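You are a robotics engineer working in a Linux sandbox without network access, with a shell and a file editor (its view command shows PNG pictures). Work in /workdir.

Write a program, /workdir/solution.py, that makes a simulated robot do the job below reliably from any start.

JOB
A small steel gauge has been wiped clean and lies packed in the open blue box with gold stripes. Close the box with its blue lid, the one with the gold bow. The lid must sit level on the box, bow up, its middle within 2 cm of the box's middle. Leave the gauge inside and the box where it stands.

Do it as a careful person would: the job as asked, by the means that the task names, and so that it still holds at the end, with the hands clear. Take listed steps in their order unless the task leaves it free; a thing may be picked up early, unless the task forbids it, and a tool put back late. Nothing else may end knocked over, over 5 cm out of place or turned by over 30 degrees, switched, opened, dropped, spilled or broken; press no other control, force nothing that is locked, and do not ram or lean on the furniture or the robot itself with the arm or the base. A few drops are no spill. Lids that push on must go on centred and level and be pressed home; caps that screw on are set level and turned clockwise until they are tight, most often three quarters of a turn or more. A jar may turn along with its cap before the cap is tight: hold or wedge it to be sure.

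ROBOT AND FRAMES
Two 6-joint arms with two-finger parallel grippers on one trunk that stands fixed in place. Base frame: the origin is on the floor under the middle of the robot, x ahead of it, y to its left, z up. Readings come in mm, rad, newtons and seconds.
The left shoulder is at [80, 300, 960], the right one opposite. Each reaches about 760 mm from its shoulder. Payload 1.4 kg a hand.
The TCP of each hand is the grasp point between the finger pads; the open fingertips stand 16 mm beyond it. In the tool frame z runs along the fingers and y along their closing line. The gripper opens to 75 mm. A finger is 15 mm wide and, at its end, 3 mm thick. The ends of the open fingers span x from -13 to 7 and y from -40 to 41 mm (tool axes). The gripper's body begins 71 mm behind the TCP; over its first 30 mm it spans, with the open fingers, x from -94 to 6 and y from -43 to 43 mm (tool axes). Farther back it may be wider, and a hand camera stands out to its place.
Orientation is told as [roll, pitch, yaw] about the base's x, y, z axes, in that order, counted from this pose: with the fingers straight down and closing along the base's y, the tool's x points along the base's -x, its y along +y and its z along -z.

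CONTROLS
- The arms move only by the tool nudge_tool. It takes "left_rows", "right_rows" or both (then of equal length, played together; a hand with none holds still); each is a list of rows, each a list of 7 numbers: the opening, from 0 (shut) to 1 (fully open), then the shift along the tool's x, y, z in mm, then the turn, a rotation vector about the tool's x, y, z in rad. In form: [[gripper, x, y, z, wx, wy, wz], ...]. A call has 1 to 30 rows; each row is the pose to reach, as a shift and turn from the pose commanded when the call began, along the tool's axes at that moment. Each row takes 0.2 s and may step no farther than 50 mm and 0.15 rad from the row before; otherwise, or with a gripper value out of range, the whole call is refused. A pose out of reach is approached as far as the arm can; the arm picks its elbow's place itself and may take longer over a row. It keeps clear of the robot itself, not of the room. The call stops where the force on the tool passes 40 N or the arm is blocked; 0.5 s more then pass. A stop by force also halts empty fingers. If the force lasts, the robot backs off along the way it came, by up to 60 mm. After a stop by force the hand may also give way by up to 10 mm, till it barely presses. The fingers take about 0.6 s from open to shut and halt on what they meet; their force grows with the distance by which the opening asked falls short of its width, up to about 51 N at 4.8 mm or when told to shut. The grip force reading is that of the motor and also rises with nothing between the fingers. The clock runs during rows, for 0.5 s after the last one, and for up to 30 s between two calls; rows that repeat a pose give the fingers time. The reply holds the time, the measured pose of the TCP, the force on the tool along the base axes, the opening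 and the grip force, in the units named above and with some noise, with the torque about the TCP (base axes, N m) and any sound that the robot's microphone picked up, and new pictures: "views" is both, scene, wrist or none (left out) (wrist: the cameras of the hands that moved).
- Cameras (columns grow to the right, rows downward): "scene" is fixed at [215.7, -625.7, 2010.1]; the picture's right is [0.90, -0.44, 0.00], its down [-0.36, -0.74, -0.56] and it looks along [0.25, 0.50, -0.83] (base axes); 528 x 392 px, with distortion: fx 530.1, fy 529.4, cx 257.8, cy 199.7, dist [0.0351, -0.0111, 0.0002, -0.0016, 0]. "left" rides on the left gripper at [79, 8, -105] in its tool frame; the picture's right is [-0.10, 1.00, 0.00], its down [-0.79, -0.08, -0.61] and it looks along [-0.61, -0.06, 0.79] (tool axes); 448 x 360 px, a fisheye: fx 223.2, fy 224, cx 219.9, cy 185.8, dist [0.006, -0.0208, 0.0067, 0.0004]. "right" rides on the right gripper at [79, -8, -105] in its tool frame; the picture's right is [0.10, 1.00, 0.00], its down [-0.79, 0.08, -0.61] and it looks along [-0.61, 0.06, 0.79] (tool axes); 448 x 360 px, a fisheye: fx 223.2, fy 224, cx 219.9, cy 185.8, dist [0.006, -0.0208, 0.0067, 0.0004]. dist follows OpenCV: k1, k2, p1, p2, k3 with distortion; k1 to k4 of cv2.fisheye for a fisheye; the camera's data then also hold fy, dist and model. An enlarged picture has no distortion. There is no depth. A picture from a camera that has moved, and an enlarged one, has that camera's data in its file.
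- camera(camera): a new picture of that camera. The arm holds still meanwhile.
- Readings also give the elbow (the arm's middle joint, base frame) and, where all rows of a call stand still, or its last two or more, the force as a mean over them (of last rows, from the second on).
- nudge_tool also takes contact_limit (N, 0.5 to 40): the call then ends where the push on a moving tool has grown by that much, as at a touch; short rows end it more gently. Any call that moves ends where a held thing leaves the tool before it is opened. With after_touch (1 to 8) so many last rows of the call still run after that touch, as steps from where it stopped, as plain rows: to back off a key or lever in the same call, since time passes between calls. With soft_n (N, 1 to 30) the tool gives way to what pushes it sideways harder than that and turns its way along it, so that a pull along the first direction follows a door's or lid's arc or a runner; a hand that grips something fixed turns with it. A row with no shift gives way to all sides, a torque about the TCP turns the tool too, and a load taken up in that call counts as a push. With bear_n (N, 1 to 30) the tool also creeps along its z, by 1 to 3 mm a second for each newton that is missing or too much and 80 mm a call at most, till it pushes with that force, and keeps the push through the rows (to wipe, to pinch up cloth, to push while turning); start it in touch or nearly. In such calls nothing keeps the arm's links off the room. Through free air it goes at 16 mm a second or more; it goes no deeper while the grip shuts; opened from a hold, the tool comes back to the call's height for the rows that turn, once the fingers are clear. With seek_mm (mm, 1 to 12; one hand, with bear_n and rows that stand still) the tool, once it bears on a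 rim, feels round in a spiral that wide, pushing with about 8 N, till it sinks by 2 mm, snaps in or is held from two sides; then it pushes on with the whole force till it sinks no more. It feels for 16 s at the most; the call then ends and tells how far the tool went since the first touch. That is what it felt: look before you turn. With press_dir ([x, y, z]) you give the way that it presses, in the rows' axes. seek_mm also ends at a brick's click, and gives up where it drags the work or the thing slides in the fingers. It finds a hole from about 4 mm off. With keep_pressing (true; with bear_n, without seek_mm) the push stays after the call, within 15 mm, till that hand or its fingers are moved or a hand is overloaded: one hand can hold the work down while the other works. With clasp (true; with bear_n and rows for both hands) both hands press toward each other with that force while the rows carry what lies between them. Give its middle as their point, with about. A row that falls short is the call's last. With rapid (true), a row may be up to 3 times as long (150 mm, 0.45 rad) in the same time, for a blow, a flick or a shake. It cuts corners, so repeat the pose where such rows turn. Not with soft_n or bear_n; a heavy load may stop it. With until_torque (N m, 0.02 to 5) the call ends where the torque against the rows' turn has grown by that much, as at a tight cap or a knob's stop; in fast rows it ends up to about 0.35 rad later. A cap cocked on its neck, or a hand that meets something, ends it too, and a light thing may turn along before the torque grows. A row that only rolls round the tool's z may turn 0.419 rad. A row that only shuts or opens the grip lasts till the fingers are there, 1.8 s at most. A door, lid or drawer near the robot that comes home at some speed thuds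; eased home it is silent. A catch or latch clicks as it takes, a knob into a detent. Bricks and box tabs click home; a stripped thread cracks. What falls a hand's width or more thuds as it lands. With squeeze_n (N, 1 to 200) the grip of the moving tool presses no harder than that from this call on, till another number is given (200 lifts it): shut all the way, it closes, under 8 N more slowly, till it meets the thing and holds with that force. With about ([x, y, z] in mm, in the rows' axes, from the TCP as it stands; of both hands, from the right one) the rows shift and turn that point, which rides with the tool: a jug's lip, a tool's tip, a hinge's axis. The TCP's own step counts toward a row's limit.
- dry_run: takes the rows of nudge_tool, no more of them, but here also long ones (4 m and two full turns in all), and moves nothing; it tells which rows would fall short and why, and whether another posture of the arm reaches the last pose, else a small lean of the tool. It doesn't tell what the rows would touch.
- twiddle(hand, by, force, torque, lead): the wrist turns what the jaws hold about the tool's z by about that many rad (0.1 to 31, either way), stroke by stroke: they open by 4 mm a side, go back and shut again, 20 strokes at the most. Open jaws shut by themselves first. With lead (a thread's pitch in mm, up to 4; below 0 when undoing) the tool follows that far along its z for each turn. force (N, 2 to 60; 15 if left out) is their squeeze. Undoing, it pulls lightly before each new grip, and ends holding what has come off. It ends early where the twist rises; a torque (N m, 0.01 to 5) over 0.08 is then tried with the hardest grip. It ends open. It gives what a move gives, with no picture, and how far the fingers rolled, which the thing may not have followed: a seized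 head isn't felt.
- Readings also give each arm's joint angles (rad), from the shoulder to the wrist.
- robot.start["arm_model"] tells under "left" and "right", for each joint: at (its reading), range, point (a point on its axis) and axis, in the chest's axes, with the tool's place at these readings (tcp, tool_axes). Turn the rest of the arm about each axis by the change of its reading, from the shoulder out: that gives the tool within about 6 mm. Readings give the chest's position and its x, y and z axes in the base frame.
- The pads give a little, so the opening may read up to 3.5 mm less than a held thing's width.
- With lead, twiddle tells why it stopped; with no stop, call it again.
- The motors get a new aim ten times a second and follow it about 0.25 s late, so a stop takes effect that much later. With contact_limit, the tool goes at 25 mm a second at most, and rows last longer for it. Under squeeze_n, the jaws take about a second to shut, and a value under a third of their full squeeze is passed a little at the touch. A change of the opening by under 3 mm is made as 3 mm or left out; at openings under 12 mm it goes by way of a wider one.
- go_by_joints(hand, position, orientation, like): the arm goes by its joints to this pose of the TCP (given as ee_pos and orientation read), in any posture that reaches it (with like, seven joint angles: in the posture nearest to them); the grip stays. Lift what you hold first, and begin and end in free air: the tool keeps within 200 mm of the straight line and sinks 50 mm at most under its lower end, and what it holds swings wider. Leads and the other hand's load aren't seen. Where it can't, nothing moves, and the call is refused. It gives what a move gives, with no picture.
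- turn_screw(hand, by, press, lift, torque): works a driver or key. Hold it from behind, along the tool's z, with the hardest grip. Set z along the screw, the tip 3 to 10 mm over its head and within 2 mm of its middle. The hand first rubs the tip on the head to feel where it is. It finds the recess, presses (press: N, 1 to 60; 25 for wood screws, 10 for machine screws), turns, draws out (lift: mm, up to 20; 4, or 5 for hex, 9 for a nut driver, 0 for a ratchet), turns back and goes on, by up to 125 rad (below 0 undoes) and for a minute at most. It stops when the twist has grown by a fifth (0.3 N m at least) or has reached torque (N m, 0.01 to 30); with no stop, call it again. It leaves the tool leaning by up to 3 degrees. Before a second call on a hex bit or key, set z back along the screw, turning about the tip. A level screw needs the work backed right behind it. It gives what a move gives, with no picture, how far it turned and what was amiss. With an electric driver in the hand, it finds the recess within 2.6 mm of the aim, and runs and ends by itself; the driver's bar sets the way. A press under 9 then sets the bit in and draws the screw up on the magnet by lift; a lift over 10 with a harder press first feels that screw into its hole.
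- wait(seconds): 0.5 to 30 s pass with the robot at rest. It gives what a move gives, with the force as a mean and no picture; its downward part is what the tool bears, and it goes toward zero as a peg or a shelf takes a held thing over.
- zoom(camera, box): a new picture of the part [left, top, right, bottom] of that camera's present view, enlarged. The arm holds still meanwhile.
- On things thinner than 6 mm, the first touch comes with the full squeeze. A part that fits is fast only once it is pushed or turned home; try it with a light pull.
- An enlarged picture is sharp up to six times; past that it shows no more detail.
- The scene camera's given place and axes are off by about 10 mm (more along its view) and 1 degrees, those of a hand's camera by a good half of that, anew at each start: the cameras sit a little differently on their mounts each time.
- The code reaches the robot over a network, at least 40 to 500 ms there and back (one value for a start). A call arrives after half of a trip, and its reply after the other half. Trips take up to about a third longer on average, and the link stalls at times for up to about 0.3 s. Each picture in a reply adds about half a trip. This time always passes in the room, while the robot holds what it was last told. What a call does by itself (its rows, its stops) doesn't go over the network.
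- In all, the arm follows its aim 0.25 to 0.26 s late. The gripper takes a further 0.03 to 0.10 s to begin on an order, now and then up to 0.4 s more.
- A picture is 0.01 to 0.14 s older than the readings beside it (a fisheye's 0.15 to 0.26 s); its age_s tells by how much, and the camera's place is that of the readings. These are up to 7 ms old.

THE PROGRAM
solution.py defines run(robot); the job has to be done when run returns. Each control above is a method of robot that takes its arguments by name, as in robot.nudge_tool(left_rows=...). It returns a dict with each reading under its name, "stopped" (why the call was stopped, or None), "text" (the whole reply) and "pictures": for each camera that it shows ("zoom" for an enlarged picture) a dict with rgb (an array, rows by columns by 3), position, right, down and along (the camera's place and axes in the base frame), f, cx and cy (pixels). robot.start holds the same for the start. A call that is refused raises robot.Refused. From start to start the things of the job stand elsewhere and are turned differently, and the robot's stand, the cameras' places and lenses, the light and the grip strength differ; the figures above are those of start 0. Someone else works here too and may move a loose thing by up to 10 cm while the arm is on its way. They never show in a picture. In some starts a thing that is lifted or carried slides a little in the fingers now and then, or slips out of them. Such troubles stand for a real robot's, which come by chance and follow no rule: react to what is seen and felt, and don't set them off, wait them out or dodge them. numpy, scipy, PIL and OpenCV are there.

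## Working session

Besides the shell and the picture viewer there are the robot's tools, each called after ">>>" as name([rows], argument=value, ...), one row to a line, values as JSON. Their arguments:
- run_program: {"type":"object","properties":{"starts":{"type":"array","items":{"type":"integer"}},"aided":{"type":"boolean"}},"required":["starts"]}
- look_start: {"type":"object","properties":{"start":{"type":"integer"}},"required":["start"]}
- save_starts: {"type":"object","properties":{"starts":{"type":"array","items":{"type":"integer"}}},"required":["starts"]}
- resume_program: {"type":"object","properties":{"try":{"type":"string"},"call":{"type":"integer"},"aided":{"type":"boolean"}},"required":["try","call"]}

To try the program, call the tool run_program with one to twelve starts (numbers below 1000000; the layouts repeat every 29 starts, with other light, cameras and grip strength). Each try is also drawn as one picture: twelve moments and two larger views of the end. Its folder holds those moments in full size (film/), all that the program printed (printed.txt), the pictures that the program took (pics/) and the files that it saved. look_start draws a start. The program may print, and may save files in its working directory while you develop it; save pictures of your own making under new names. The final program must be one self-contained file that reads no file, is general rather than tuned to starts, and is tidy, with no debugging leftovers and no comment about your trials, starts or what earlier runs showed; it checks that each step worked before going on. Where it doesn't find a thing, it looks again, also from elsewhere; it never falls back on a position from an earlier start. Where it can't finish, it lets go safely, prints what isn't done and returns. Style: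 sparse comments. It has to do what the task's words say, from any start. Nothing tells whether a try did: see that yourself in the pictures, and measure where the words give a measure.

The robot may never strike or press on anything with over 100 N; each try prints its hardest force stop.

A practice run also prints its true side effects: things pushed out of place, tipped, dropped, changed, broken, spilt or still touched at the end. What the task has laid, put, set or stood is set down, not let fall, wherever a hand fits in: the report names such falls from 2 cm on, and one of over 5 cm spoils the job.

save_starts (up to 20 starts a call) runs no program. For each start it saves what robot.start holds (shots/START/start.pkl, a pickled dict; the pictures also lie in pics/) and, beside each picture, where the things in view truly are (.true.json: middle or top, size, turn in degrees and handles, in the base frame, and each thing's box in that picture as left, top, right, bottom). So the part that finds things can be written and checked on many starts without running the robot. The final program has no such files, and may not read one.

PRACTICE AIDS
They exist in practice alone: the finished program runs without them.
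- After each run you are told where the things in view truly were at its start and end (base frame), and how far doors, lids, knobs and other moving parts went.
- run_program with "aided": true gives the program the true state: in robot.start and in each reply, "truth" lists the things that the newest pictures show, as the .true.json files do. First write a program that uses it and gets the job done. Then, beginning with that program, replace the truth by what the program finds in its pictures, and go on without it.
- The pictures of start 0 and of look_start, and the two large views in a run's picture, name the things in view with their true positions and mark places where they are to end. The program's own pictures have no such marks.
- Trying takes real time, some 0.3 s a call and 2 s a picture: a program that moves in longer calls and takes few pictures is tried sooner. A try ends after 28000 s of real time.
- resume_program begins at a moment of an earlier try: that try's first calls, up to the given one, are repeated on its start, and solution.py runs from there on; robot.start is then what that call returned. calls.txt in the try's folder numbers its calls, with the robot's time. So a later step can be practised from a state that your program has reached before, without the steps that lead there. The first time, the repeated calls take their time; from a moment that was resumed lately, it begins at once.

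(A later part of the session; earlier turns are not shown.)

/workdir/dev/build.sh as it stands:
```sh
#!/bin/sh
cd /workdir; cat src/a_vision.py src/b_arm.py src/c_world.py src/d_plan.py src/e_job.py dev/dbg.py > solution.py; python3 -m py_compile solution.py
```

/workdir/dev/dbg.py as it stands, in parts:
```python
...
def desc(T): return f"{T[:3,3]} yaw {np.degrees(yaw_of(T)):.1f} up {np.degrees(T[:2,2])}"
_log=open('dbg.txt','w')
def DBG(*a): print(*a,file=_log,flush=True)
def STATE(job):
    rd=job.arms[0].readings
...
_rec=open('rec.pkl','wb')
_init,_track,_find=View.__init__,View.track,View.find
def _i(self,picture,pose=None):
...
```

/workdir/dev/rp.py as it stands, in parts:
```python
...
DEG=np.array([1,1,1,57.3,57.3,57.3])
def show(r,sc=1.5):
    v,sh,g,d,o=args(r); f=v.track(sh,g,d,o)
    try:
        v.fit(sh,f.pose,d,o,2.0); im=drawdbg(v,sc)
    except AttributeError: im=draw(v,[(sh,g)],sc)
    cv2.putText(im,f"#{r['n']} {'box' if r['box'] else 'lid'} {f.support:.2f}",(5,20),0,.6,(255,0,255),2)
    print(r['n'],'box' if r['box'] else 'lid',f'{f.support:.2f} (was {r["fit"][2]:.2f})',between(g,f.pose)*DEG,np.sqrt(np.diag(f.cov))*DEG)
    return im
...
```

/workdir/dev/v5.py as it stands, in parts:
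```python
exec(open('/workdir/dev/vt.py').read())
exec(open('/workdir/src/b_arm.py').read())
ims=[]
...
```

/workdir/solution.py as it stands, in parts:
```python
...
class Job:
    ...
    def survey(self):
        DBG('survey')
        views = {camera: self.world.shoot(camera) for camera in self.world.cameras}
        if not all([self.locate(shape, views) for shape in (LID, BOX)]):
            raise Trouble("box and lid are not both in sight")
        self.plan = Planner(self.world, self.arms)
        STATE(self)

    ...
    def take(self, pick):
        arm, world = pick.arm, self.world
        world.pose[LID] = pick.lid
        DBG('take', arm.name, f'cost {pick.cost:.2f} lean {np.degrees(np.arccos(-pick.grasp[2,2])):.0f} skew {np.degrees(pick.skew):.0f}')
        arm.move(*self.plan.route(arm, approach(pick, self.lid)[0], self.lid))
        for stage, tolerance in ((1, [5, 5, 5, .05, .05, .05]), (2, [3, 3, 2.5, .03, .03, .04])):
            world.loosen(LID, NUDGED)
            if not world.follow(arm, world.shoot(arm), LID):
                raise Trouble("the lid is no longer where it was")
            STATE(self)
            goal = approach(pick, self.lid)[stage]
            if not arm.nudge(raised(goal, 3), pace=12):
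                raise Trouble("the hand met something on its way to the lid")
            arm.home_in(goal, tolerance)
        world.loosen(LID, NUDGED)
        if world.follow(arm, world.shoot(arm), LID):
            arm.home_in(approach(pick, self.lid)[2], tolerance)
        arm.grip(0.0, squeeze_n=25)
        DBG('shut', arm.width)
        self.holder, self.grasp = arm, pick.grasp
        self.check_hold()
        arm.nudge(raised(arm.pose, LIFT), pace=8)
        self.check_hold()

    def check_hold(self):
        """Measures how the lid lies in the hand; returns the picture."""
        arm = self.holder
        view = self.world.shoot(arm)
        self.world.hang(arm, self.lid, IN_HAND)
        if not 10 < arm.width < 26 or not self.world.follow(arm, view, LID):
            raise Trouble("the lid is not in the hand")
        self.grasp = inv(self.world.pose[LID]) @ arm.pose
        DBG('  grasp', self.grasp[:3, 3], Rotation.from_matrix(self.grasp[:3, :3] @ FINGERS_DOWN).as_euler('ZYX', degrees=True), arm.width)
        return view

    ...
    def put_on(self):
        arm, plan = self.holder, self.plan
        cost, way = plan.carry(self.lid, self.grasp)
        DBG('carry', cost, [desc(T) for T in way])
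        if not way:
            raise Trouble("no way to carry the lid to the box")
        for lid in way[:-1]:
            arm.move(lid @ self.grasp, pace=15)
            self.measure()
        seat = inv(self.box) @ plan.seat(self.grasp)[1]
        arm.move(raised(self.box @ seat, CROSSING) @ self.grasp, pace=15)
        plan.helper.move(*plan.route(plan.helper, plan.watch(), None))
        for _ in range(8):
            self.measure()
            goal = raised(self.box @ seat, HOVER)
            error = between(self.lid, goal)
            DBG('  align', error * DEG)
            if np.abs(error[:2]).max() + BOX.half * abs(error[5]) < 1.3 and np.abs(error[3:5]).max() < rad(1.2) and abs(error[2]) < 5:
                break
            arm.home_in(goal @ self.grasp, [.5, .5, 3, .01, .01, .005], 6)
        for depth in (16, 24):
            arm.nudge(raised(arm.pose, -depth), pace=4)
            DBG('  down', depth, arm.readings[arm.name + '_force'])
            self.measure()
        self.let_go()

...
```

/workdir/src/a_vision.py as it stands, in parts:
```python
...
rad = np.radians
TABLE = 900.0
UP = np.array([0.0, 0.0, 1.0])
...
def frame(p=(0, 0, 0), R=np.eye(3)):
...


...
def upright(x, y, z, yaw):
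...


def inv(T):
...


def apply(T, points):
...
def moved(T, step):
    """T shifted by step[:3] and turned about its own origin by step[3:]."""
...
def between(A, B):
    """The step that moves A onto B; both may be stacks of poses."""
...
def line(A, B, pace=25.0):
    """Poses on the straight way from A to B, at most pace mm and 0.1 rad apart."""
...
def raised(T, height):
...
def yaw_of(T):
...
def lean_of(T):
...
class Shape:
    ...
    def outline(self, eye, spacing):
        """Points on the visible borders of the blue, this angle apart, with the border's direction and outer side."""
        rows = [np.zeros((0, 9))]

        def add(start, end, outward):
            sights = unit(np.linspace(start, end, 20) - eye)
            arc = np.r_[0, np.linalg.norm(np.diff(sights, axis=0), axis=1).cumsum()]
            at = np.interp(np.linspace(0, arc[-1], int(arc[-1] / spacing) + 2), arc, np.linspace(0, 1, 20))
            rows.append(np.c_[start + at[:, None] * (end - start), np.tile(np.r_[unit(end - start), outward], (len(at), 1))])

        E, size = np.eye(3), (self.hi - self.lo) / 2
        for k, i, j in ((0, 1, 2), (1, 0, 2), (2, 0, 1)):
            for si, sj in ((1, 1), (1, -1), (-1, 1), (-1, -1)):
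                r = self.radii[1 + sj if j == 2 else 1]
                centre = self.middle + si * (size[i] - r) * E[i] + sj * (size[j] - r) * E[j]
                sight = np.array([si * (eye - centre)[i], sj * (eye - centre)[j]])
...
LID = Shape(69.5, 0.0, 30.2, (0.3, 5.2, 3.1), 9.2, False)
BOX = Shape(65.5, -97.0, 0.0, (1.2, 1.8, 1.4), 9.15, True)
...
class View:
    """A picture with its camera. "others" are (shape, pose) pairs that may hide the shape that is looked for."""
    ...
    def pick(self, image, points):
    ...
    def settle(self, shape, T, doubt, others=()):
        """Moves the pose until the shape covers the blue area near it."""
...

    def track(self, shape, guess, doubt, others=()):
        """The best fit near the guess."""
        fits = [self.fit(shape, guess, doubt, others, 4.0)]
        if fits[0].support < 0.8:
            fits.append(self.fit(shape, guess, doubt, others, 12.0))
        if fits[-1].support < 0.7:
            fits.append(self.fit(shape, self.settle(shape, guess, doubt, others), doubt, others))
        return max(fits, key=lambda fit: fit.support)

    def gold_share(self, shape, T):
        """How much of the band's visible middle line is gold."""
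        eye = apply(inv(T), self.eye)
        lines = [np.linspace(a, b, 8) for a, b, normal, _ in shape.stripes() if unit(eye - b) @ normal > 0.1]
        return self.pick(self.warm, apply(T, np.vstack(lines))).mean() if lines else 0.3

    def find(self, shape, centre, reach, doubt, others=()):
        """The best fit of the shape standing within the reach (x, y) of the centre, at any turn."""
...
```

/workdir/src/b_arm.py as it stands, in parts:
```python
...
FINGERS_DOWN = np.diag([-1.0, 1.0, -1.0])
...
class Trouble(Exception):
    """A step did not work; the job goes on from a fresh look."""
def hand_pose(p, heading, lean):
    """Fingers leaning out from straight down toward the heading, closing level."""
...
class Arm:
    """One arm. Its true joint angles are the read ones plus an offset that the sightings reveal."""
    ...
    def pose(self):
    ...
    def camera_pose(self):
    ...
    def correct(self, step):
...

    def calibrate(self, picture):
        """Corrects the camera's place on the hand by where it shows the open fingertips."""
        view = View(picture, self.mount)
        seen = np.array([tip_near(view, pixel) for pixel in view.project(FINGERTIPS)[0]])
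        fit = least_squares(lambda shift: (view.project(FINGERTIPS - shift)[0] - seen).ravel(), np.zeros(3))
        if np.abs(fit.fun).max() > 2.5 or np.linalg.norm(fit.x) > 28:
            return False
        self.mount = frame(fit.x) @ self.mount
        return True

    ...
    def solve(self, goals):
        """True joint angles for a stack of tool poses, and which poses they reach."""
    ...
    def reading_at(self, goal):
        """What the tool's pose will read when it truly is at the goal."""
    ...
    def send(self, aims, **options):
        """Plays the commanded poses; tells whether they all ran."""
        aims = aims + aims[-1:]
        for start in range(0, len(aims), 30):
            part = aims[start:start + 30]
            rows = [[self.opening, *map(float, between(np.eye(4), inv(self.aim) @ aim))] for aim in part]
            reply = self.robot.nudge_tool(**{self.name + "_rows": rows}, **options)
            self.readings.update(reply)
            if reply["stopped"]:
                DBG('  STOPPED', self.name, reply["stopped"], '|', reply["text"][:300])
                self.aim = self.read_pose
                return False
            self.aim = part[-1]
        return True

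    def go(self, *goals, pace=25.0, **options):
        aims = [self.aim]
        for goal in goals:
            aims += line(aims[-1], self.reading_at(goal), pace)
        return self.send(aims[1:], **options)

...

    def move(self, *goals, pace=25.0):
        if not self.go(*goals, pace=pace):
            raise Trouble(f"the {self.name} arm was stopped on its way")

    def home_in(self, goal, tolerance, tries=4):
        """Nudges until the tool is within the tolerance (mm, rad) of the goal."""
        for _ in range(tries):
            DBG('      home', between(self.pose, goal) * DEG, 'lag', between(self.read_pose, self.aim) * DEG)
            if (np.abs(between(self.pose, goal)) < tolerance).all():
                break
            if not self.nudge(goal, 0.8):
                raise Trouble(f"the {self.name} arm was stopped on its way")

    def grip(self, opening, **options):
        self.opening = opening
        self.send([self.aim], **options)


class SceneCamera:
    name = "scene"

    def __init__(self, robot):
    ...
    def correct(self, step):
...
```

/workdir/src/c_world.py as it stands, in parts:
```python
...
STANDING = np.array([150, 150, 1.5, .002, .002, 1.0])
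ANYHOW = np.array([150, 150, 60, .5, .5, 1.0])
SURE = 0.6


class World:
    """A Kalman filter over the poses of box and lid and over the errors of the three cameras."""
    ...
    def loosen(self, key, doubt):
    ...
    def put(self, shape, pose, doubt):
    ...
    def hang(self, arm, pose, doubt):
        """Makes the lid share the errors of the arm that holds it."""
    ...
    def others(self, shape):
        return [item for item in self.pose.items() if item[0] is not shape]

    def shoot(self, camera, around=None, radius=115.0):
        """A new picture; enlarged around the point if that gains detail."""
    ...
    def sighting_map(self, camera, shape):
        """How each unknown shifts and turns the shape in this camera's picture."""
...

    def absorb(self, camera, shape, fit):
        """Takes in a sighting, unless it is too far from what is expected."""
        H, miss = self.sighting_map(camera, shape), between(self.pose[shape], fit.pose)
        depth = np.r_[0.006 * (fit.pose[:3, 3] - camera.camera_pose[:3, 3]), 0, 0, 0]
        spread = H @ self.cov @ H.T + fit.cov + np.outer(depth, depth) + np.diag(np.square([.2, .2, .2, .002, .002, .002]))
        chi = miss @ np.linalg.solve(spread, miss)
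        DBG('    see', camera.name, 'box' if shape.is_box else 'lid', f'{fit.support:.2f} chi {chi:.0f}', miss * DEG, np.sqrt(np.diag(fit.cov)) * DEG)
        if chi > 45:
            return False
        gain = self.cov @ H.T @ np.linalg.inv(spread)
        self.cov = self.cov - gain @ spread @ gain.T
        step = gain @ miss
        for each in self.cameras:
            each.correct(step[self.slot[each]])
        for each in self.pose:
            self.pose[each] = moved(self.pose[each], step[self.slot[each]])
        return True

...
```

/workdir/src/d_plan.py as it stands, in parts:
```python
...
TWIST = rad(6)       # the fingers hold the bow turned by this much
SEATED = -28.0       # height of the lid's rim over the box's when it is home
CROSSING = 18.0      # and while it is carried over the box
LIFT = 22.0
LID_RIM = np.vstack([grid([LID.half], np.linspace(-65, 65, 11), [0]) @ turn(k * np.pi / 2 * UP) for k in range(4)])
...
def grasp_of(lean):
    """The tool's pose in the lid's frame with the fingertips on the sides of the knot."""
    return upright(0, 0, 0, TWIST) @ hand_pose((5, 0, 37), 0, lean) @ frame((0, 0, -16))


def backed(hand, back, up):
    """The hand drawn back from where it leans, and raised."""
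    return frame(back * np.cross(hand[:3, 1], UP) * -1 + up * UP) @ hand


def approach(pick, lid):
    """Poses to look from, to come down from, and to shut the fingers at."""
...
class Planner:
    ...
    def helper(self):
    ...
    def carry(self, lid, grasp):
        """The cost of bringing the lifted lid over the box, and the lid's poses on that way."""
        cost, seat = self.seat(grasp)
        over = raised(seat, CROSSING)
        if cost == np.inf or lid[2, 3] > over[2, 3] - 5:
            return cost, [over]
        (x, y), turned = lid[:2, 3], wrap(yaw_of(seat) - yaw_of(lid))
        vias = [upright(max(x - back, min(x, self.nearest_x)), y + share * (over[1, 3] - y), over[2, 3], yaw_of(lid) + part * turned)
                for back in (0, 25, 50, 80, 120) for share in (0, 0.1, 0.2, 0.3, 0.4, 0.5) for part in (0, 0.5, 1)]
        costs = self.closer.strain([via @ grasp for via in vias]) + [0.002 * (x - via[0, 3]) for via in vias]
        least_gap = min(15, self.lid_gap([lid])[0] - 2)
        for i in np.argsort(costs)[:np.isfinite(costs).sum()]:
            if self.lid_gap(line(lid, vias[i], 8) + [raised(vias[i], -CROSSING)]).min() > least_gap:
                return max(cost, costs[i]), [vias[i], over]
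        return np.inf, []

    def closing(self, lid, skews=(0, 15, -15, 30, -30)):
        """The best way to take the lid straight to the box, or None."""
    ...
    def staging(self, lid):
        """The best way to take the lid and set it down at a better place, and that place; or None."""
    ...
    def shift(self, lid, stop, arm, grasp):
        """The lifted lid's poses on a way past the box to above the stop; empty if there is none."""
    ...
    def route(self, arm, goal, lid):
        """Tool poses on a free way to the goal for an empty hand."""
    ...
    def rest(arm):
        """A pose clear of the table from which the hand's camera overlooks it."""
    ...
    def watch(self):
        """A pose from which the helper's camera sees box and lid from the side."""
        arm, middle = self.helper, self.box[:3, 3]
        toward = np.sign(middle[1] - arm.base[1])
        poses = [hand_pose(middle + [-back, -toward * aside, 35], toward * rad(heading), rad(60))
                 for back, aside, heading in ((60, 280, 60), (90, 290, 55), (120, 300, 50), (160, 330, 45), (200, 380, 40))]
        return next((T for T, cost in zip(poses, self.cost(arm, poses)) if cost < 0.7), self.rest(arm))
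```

View /workdir/dev/m.png

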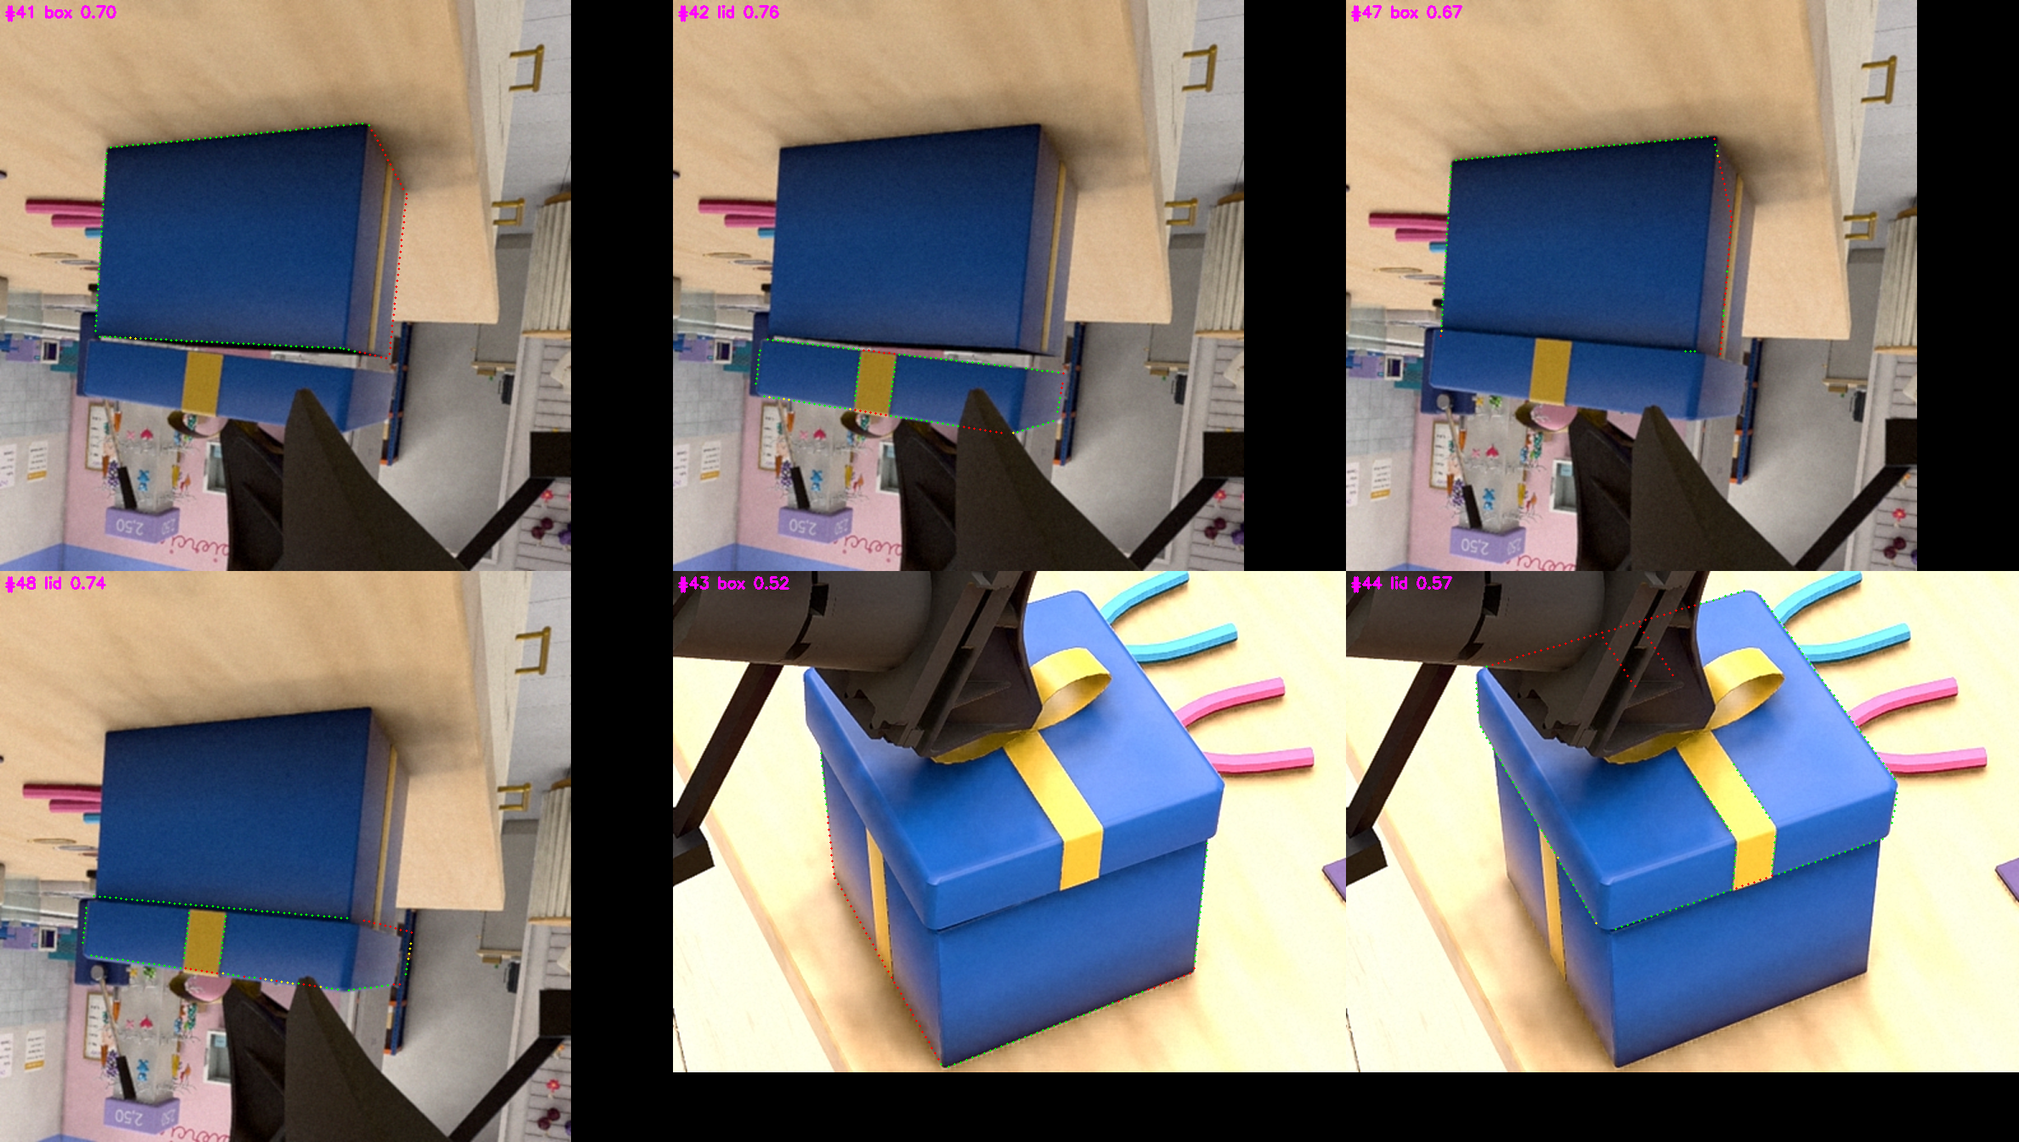

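```bash
cd /workdir; python3 - <<'E'
s=open('src/a_vision.py').read()
s=s.replace('''        rows = [np.zeros((0, 9))]

''','''        rows = [np.zeros((0, 9))]
        # A face that is seen almost edge-on counts as unseen.
        inside = np.clip(eye, self.lo + 0.01, self.hi - 0.01)
        eye = np.where(np.abs(eye - inside) < 0.025 * np.linalg.norm(eye), inside, eye)

''')
i=s.index('    def track('); j=s.index('    def gold_share')
s=s[:i]+'''    def track(self, shape, guess, doubt, others=()):
        """Fits that are sought ever farther from the guess."""
        yield self.fit(shape, guess, doubt, others, 4.0)
        yield self.fit(shape, self.fit(shape, guess, doubt, others, 12.0).pose, doubt, others, 5.0)
        rough = self.fit(shape, self.settle(shape, guess, doubt, others), doubt, others)
        yield self.fit(shape, rough.pose, doubt, others, 5.0)

'''+s[j:]
open('src/a_vision.py','w').write(s)

s=open('src/c_world.py').read()
s=s.replace('''        return [item for item in self.pose.items() if item[0] is not shape]
''','''        if shape is LID and LID in self.pose and self.pose[LID][2, 3] > BOX.rest - 45:
            return []
        return [item for item in self.pose.items() if item[0] is not shape]
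''')
i=s.index('    def absorb(')
s=s[:i]+'''    def compare(self, camera, shape, fit):
        """How far a sighting is from what is expected, how far it may be, and its merit in view of that."""
        H, miss = self.sighting_map(camera, shape), between(self.pose[shape], fit.pose)
        depth = np.r_[0.006 * (fit.pose[:3, 3] - camera.camera_pose[:3, 3]), 0, 0, 0]
        spread = H @ self.cov @ H.T + 2 * fit.cov + np.outer(depth, depth) + np.diag(np.square(SIGHTING))
        return miss, spread, fit.support - 0.006 * miss @ np.linalg.solve(spread, miss)

    def absorb(self, camera, shape, fit):
        miss, spread, merit = self.compare(camera, shape, fit)
        DBG('    see', camera.name, 'box' if shape.is_box else 'lid', f'{fit.support:.2f} {merit:.2f}', miss * DEG, np.sqrt(np.diag(fit.cov)) * DEG)
        gain = self.cov @ self.sighting_map(camera, shape).T @ np.linalg.inv(spread)
        self.cov = self.cov - gain @ spread @ gain.T
        step = gain @ miss
        for each in self.cameras:
            each.correct(step[self.slot[each]])
        for each in self.pose:
            self.pose[each] = moved(self.pose[each], step[self.slot[each]])

    def follow(self, camera, view, shape, least=0.55):
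        """Looks for the shape where it should be."""
        view.pose, best = camera.camera_pose, None
        doubt = 2 * self.doubt(camera, shape) + [4, 4, 4, .025, .025, .04]
        TRACK(view, shape, self.pose[shape], doubt, self.others(shape))
        for fit in view.track(shape, self.pose[shape], doubt, self.others(shape)):
            merit = self.compare(camera, shape, fit)[2]
            if merit > least:
                best, least = fit, merit + 0.03
            if least > 0.85:
                break
        if best:
            self.absorb(camera, shape, best)
        else: DBG('    miss', camera.name, 'box' if shape.is_box else 'lid', f'{fit.support:.2f} {merit:.2f}')
        return best is not None

    def search(self, camera, view, shape, centre, reach):
        """Looks for the shape standing anywhere within the reach (x, y) of the centre."""
        view.pose, before = camera.camera_pose, (dict(self.pose), self.cov.copy())
        self.put(shape, frame(centre), STANDING)
        doubt = np.minimum(1.5 * self.doubt(camera, shape) + [0, 0, 5, .01, .01, 0], [40, 40, 50, .12, .12, .3])
        fit = view.find(shape, np.asarray(centre, float), reach, doubt, self.others(shape))
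        DBG('    search', camera.name, 'box' if shape.is_box else 'lid', f'{fit.support:.2f}', desc(fit.pose))
        self.pose[shape] = upright(*fit.pose[:2, 3], centre[2], yaw_of(fit.pose))
        if self.compare(camera, shape, fit)[2] > 0.6:
            self.absorb(camera, shape, fit)
            return True
        self.pose, self.cov = before
        return False
'''
s=s.replace('''SURE = 0.6
''','''SIGHTING = np.array([.25, .25, .25, .003, .003, .003])
''')
open('src/c_world.py','w').write(s)

s=open('src/d_plan.py').read()
s=s.replace("SEATED = -28.0 ","SEATED = -26.0 ").replace("CROSSING = 18.0","CROSSING = 30.0").replace("LIFT = 22.0","LIFT = 28.0")
s=s.replace("hand_pose((5, 0, 37), 0, lean)","hand_pose((8, 0, 37), 0, lean)")
s=s.replace("if cost == np.inf or lid[2, 3] > over[2, 3] - 5:","if cost == np.inf or lowest(lid) > self.box[2, 3] + 12:")
s=s.replace('''def backed(hand, back, up):''','''def lowest(lid):
    return apply(lid, LID_RIM)[:, 2].min()


def backed(hand, back, up):''')
s=s.replace("return frame(back * np.cross(hand[:3, 1], UP) * -1 + up * UP) @ hand","return frame(back * np.cross(UP, hand[:3, 1]) + up * UP) @ hand")
i=s.index("        poses = [hand_pose(middle + [-back"); j=s.index("        return next((T for T, cost in zip(poses")
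s=s[:i]+'''        poses = [hand_pose(middle + [-back, -toward * 330, 14], toward * rad(heading), rad(63)) @ frame(-arm.mount[:3, 3])
                 for back, heading in ((15, 70), (30, 62), (45, 55), (150, 50), (220, 40))]
'''+s[j:]
open('src/d_plan.py','w').write(s)

s=open('dev/dbg.py').read()
i=s.index('_init,_track,_find')
s=s[:i]+'''_init=View.__init__
def _i(self,picture,pose=None):
    _init(self,picture,pose); self.pic={k:v for k,v in picture.items()}
_n=[0]
def TRACK(self,shape,guess,doubt,others):
    _pk.dump(dict(pic=self.pic,pose=self.pose,box=shape.is_box,guess=guess,doubt=doubt,others=[(s.is_box,T) for s,T in others],n=_n[0]),_rec); _rec.flush()
    _log.write(f'#{_n[0]}'); _n[0]+=1
View.__init__=_i
'''
open('dev/dbg.py','w').write(s)
s=open('dev/rp.py').read()
s=s.replace("f=v.track(sh,g,d,o)","fs=list(v.track(sh,g,d,o)); f=max(zip(fs,(0,.03,.06)),key=lambda f:f[0].support-f[1])[0]")
s=s.replace('''f'{f.support:.2f} (was {r["fit"][2]:.2f})\'''','''[round(x.support,2) for x in fs]''')
open('dev/rp.py','w').write(s)
E
cat > src/e_job.py <<'E'


# ---------------------------------------------------------------- the job

WORKPLACE, WORKPLACE_REACH = (600, 0), (220, 420)
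NUDGED = np.array([3, 3, 0, 0, 0, .03])
LOOSE = np.array([5, 5, 5, .1, .1, .1])
HOVER = 10.0


class Job:
    def __init__(self, robot):
        readings = dict(robot.start)
        self.arms = [Arm(robot, name, readings) for name in ("left", "right")]
        self.scene = SceneCamera(robot)
        self.world = World(robot, [self.scene, *self.arms])
        self.plan = self.holder = self.grasp = None

    @property
    def lid(self):
        return self.holder.pose @ inv(self.grasp) if self.holder else self.world.pose[LID]

    @property
    def box(self):
        return self.world.pose[BOX]

    def wake(self):
        for arm in self.arms:
            DBG('calibrate', arm.calibrate(arm.picture), arm.mount[:3, 3])
            arm.move(raised(arm.pose, 110), Planner.rest(arm), pace=40)

    def park(self):
        for arm in self.arms:
            if np.linalg.norm(between(arm.pose, Planner.rest(arm))[:3]) > 50:
                arm.move(*self.plan.route(arm, Planner.rest(arm), self.lid), pace=35)

    def locate(self, shape, views):
        world = self.world
        if shape in world.pose:
            world.loosen(shape, NUDGED)
            if sum(world.follow(camera, view, shape) for camera, view in views.items()):
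                return True
        for camera, view in views.items():
            if world.search(camera, view, shape, (*WORKPLACE, shape.rest), WORKPLACE_REACH):
                for other in views:
                    if other is not camera:
                        world.follow(other, views[other], shape)
                return True
        return False

    def survey(self):
        DBG('survey')
        views = {camera: self.world.shoot(camera) for camera in self.world.cameras}
        if not all([self.locate(shape, views) for shape in (LID, BOX)]):
            raise Trouble("box and lid are not both in sight")
        self.plan = Planner(self.world, self.arms)
        STATE(self)

    def closed(self):
        lid = inv(self.box) @ self.lid
        return np.hypot(*lid[:2, 3]) < 10 and lid[2, 3] < SEATED + 6 and lean_of(lid) < rad(3)

    def take(self, pick):
        arm, world = pick.arm, self.world
        world.pose[LID] = pick.lid
        DBG('take', arm.name, f'cost {pick.cost:.2f} lean {np.degrees(np.arccos(-pick.grasp[2,2])):.0f} skew {np.degrees(pick.skew):.0f}')
        arm.move(*self.plan.route(arm, approach(pick, self.lid)[0], self.lid))
        for stage, above, tolerance in ((1, 0, [5, 5, 5, .05, .05, .05]), (2, 3, [3, 3, 2.5, .03, .03, .04]), (2, 0, [4, 4, 3.5, .04, .04, .05])):
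            world.loosen(LID, NUDGED)
            if not world.follow(arm, world.shoot(arm), LID, 0.6):
                raise Trouble("the lid is no longer where it was")
            goal = approach(pick, self.lid)[stage]
            if above:
                arm.nudge(raised(goal, above))
            arm.home_in(goal, tolerance)
        STATE(self)
        arm.grip(0.0, squeeze_n=25)
        DBG('shut', arm.width)
        self.holder, self.grasp = arm, pick.grasp
        self.check_hold()
        arm.nudge(raised(arm.pose, LIFT))
        self.check_hold()

    def check_hold(self):
        """Measures how the lid lies in the hand; returns the picture."""
        arm = self.holder
        view = self.world.shoot(arm)
        self.world.hang(arm, self.lid, LOOSE)
        if not 8 < arm.width < 28 or not self.world.follow(arm, view, LID, 0.6):
            raise Trouble("the lid is not in the hand")
        self.grasp = inv(self.world.pose[LID]) @ arm.pose
        DBG('  grasp', self.grasp[:3, 3], Rotation.from_matrix(self.grasp[:3, :3] @ FINGERS_DOWN).as_euler('ZYX', degrees=True), arm.width)
        return view

    def sight(self, cameras):
        """Looks closely at box and lid; tells how often each was seen."""
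        seen = {BOX: 0, LID: 0}
        for camera in cameras:
            middle = (self.lid[:3, 3] + self.box[:3, 3]) / 2
            view = self.world.shoot(camera, middle - 25 * UP, 110 + np.linalg.norm(middle - self.box[:3, 3]))
            for shape in seen:
                seen[shape] += self.world.follow(camera, view, shape, 0.5)
        return seen

    def measure(self):
        """Sights the held lid and the box together."""
        arm, world = self.holder, self.world
        world.loosen(BOX, NUDGED / 3)
        seen = world.follow(arm, self.check_hold(), BOX) + self.sight([self.plan.helper, self.scene])[BOX]
        self.grasp = inv(world.pose[LID]) @ arm.pose
        if not seen and not self.locate(BOX, {camera: world.shoot(camera) for camera in world.cameras}):
            raise Trouble("the box is out of sight")
        STATE(self)

    def bring(self, lid):
        hand = lid @ self.grasp
        self.holder.nudge(hand, pace=15)
        self.holder.home_in(hand, [6, 6, 5, .03, .03, .05], 2)

    def carry(self):
        for _ in range(5):
            self.measure()
            cost, way = self.plan.carry(self.lid, self.grasp)
            DBG('carry', cost, [desc(T) for T in way])
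            if cost == np.inf:
                break
            self.bring(way[0])
            if len(way) == 1:
                return
        raise Trouble("no way to carry the lid to the box")

    def put_on(self):
        arm, plan = self.holder, self.plan
        self.carry()
        plan.helper.move(*plan.route(plan.helper, plan.watch(), None))
        for tries in range(14):
            self.measure()
            quarters = np.round(yaw_of(inv(self.box) @ self.lid) / (np.pi / 2))
            goal = self.box @ upright(0, 0, HOVER, quarters * np.pi / 2)
            error = between(self.lid, goal)
            DBG('  align', error * DEG)
            if np.abs(error[:2]).max() > 40:
                self.carry()
            elif (np.abs(error[:2]).max() + BOX.half * abs(error[5]) > 1.2 + 0.1 * tries
                  or lean_of(self.lid) > rad(1.5) or abs(error[2]) > 6):
                arm.home_in(goal @ self.grasp, [.5, .5, 3, .01, .01, .005], 6)
            elif self.slide_on():
                return
        raise Trouble("the lid does not go on")

    def slide_on(self):
        """Lowers the aligned lid; lifts it again if its rim does not pass the box's all round."""
        arm, start = self.holder, self.holder.pose
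        arm.nudge(raised(start, self.box[2, 3] - 12 - self.lid[2, 3]), pace=4)
        DBG('  down', arm.readings[arm.name + '_force'])
        self.measure()
        lid = inv(self.box) @ self.lid
        if apply(lid, LID_RIM)[:, 2].max() > -2 or np.abs(lid[:2, 3]).max() > 5:
            arm.nudge(raised(start, 5))
            return False
        arm.nudge(raised(arm.pose, SEATED - 3 - lid[2, 3]), pace=4)
        DBG('  down', arm.readings[arm.name + '_force'])
        return True

    def set_aside(self, pick, stop):
        way = self.plan.shift(self.lid, stop, pick.arm, pick.grasp)
        if not way:
            raise Trouble("no way to carry the lid past the box")
        for lid in way:
            pick.arm.nudge(lid @ pick.grasp, pace=15)
        self.check_hold()
        pick.arm.home_in(raised(pick.arm.pose, TABLE - lowest(self.lid)), [8, 8, 3, .1, .1, .1], 3)

    def let_go(self):
        arm = self.holder
        self.world.put(LID, self.lid, LOOSE)
        self.holder = None
        arm.grip(1.0)
        arm.move(backed(arm.pose, 10, 35), backed(arm.pose, 70, 70), pace=15)

    def advance(self):
        """Takes the lid to the box, or first to a place from which it can be taken there."""
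        direct, staged = self.plan.closing(self.lid), self.plan.staging(self.lid)
        if direct and (not staged or direct.cost < staged[0].cost + 0.5):
            self.take(direct)
            self.put_on()
            self.let_go()
            DBG('inspect', self.sight(self.world.cameras).values())
            STATE(self)
        elif staged:
            self.take(staged[0])
            self.set_aside(*staged)
            self.let_go()
        else:
            raise Trouble("no hand can take the lid where it lies")


def run(robot):
    job = Job(robot)
    job.wake()
    for _ in range(4):
        try:
            job.survey()
            if job.closed():
                print("The box is closed.")
                return
            job.advance()
        except Trouble as trouble:
            DBG('TROUBLE', trouble)
            print(trouble)
            if job.holder:
                job.let_go()
        job.park()
E
python3 - <<'E'
s=open('/workdir/src/b_arm.py').read()
i=s.index("    def go(self"); j=s.index("    def grip(self")
s=s[:i]+'''    def move(self, *goals, pace=25.0):
        aims = [self.aim]
        for goal in goals:
            aims += line(aims[-1], self.reading_at(goal), pace)
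        self.send(aims[1:])

    def nudge(self, goal, gain=1.0, pace=8.0):
        """Moves the command by what the tool still lacks of the goal, so the joints' lag is kept."""
        step = between(self.reading_at(self.pose), self.reading_at(goal))
        self.send(line(self.aim, moved(self.aim, gain * step), pace))

    def home_in(self, goal, tolerance, tries=4):
        """Nudges until the tool is within the tolerance (mm, rad) of the goal."""
        for _ in range(tries):
            error = between(self.pose, goal)
            DBG('      home', error * DEG, 'lag', between(self.read_pose, self.aim) * DEG)
            if (np.abs(error) < tolerance).all():
                break
            self.nudge(goal, 0.85)

'''+s[j:]
s=s.replace('''"""Plays the commanded poses; tells whether they all ran."""''','''"""Plays the commanded poses."""''')
s=s.replace('''                self.aim = self.read_pose
                return False
            self.aim = part[-1]
        return True
''','''                self.aim = self.read_pose
                raise Trouble(f"the {self.name} arm was stopped: {reply['stopped']}")
            self.aim = part[-1]
''')
open('/workdir/src/b_arm.py','w').write(s)
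E
dev/build.sh; python3 dev/p1.py; cd dev;  python3 rp.py 011_start6 9 15 21 27 51 58
```

```text
0 direct l c=0.36 lean=61 skew=15 | stage ('l c=0.36 lean=61 skew=15', array([583.5, -20. ]), 5, 'l c=0.00 lean=61 skew=0') watch [  23.  -219.8] 1.0s
1 direct l c=1.44 lean=54 skew=-30 | stage ('r c=0.00 lean=35 skew=0', array([489.6, -20. ]), 5, 'l c=0.00 lean=50 skew=0') watch [  22.3 -206.2] 0.7s
2 direct l c=0.36 lean=57 skew=-15 | stage ('r c=0.00 lean=35 skew=0', array([502.6, -20. ]), 5, 'l c=0.00 lean=50 skew=0') watch [  23.6 -212.7] 0.8s
3 direct l c=0.00 lean=50 skew=0 | stage ('l c=0.00 lean=54 skew=0', array([513.2,  30. ]), 5, 'l c=0.00 lean=50 skew=0') watch [  23.9 -212.6] 0.8s
4 direct l c=1.44 lean=50 skew=30 | stage ('r c=0.36 lean=54 skew=-15', array([532.8,  30. ]), 5, 'l c=0.00 lean=50 skew=0') watch [  22.  -206.3] 0.8s
5 direct l c=0.04 lean=61 skew=0 | stage ('l c=0.00 lean=54 skew=0', array([578.5, -20. ]), 5, 'l c=0.00 lean=59 skew=0') watch [  22.5 -220. ] 1.1s
6 direct l c=0.00 lean=54 skew=0 | stage ('l c=0.00 lean=54 skew=0', array([504.5, -20. ]), 5, 'l c=0.00 lean=50 skew=0') watch [  21.9 -206. ] 0.8s
7 direct None | stage ('r c=0.36 lean=54 skew=15', array([562.6, -20. ]), 5, 'l c=0.00 lean=57 skew=0') watch [ -73.2 -225.8] 0.6s
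8 direct l c=0.36 lean=59 skew=-15 | stage ('r c=0.00 lean=35 skew=0', array([513.3, -20. ]), 5, 'l c=0.00 lean=50 skew=0') watch [  21.5 -206.2] 0.8s
9 direct l c=0.36 lean=54 skew=-15 | stage ('r c=0.00 lean=35 skew=0', array([486.3, -20. ]), 5, 'l c=0.00 lean=50 skew=0') watch [  22.  -206.2] 0.8s
10 direct None | stage ('r c=0.00 lean=35 skew=0', array([553.2, -70. ]), -5, 'l c=0.00 lean=61 skew=0') watch [ -73.3 -226.1] 0.6s
11 direct l c=0.36 lean=54 skew=-15 | stage ('r c=0.00 lean=35 skew=0', array([482.,  30.]), 5, 'l c=0.00 lean=50 skew=0') watch [  21.7 -206.2] 0.8s
12 direct l c=0.36 lean=57 skew=-15 | stage ('r c=0.00 lean=35 skew=0', array([498.5, -70. ]), 5, 'l c=0.00 lean=57 skew=0') watch [  21.5 -206.3] 0.9s
13 direct None | stage ('r c=0.00 lean=48 skew=0', array([581.9, -20. ]), 5, 'l c=0.00 lean=61 skew=0') watch [ -73.5 -226.3] 0.6s
14 direct None | stage ('r c=0.00 lean=42 skew=0', array([530.2,  30. ]), 5, 'l c=0.00 lean=50 skew=0') watch [  23.4 -212.2] 0.6s
15 direct l c=0.00 lean=50 skew=0 | stage ('l c=0.00 lean=42 skew=0', array([505.8,  30. ]), 5, 'l c=0.00 lean=50 skew=0') watch [  21.7 -206.2] 0.7s
16 direct l c=1.44 lean=59 skew=-30 | stage ('r c=0.00 lean=42 skew=0', array([519.8,  30. ]), 5, 'l c=0.00 lean=50 skew=0') watch [  21.9 -206.2] 0.7s
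17 direct None | stage ('r c=0.00 lean=35 skew=0', array([512.9, -20. ]), 5, 'l c=0.00 lean=50 skew=0') watch [  23.6 -212.2] 0.6s
18 direct l c=0.00 lean=57 skew=0 | stage ('l c=0.00 lean=48 skew=0', array([535.7,  68. ]), 15, 'l c=0.00 lean=57 skew=0') watch [ -73.3 -226.1] 0.7s
19 direct l c=1.44 lean=57 skew=-30 | stage ('r c=0.00 lean=35 skew=0', array([477.5, -20. ]), 5, 'l c=0.00 lean=50 skew=0') watch [  22.1 -206. ] 0.5s
20 direct None | stage ('r c=0.36 lean=42 skew=15', array([566.1, -70. ]), -5, None) watch [  22.6 -220.1] 0.5s
21 direct None | stage ('r c=0.00 lean=35 skew=0', array([543.2, -20. ]), 5, 'l c=0.00 lean=54 skew=0') watch [  21.7 -205.9] 0.6s
22 direct l c=0.00 lean=59 skew=0 | stage ('l c=0.00 lean=61 skew=0', array([531.2,  30. ]), 5, 'l c=0.00 lean=50 skew=0') watch [  23.7 -212.2] 0.6s
23 direct l c=0.52 lean=59 skew=-15 | stage ('r c=0.00 lean=42 skew=0', array([525.5, -70. ]), 5, 'l c=0.00 lean=61 skew=0') watch [  21.7 -205.9] 0.7s
24 direct None | stage ('r c=3.24 lean=58 skew=-45', array([617.5,  30. ]), 5, 'l c=0.00 lean=59 skew=0') watch [ -73.1 -226.1] 0.4s
25 direct l c=0.00 lean=57 skew=0 | stage ('l c=0.00 lean=54 skew=0', array([549.2, -20. ]), 5, 'l c=0.00 lean=57 skew=0') watch [  23.7 -212.1] 0.7s
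26 direct l c=0.00 lean=59 skew=0 | stage ('l c=0.00 lean=58 skew=0', array([570.4,  14. ]), 5, 'l c=0.00 lean=59 skew=0') watch [ -72.9 -226.1] 0.6s
27 direct l c=0.36 lean=54 skew=15 | stage ('l c=0.36 lean=54 skew=15', array([514.1, -20. ]), 5, 'l c=0.00 lean=50 skew=0') watch [  21.8 -205.9] 0.6s
28 direct l c=1.44 lean=61 skew=-30 | stage ('r c=0.00 lean=42 skew=0', array([570.4, -20. ]), 5, 'l c=0.00 lean=59 skew=0') watch [ -72.8 -226.2] 0.5s
[0.]
9 lid [np.float64(0.74), np.float64(0.94), np.float64(0.94)] [-7.57  2.65 -1.48  2.89  8.58 -0.25] [0.46 0.25 1.36 0.62 1.09 0.25]
15 lid [np.float64(0.94), np.float64(0.95), np.float64(0.95)] [-3.11 -1.34 -3.04 -0.13  3.36 -0.55] [0.43 0.17 1.53 0.1  1.37 0.28]
21 lid [np.float64(0.94), np.float64(0.94), np.float64(0.94)] [-0.46 -0.13 -3.73  0.03  3.13  0.16] [0.38 0.17 1.54 0.09 1.37 0.27]
27 lid [np.float64(0.93), np.float64(0.93), np.float64(0.93)] [-1.41 -0.14 -0.62 -0.09  1.06  0.57] [0.35 0.18 1.6  0.09 1.42 0.28]
51 lid [np.float64(0.76), np.float64(0.74), np.float64(0.74)] [-0.09 -0.29 -3.71 -0.33  3.31  4.56] [0.5  0.19 1.78 0.2  1.56 0.66]
58 lid [np.float64(0.42), np.float64(0.34), np.float64(0.49)] [-2.36 -1.64 -8.39 -1.87  2.42 -4.59] [0.58 0.48 0.57 0.58 0.65 0.64]
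```

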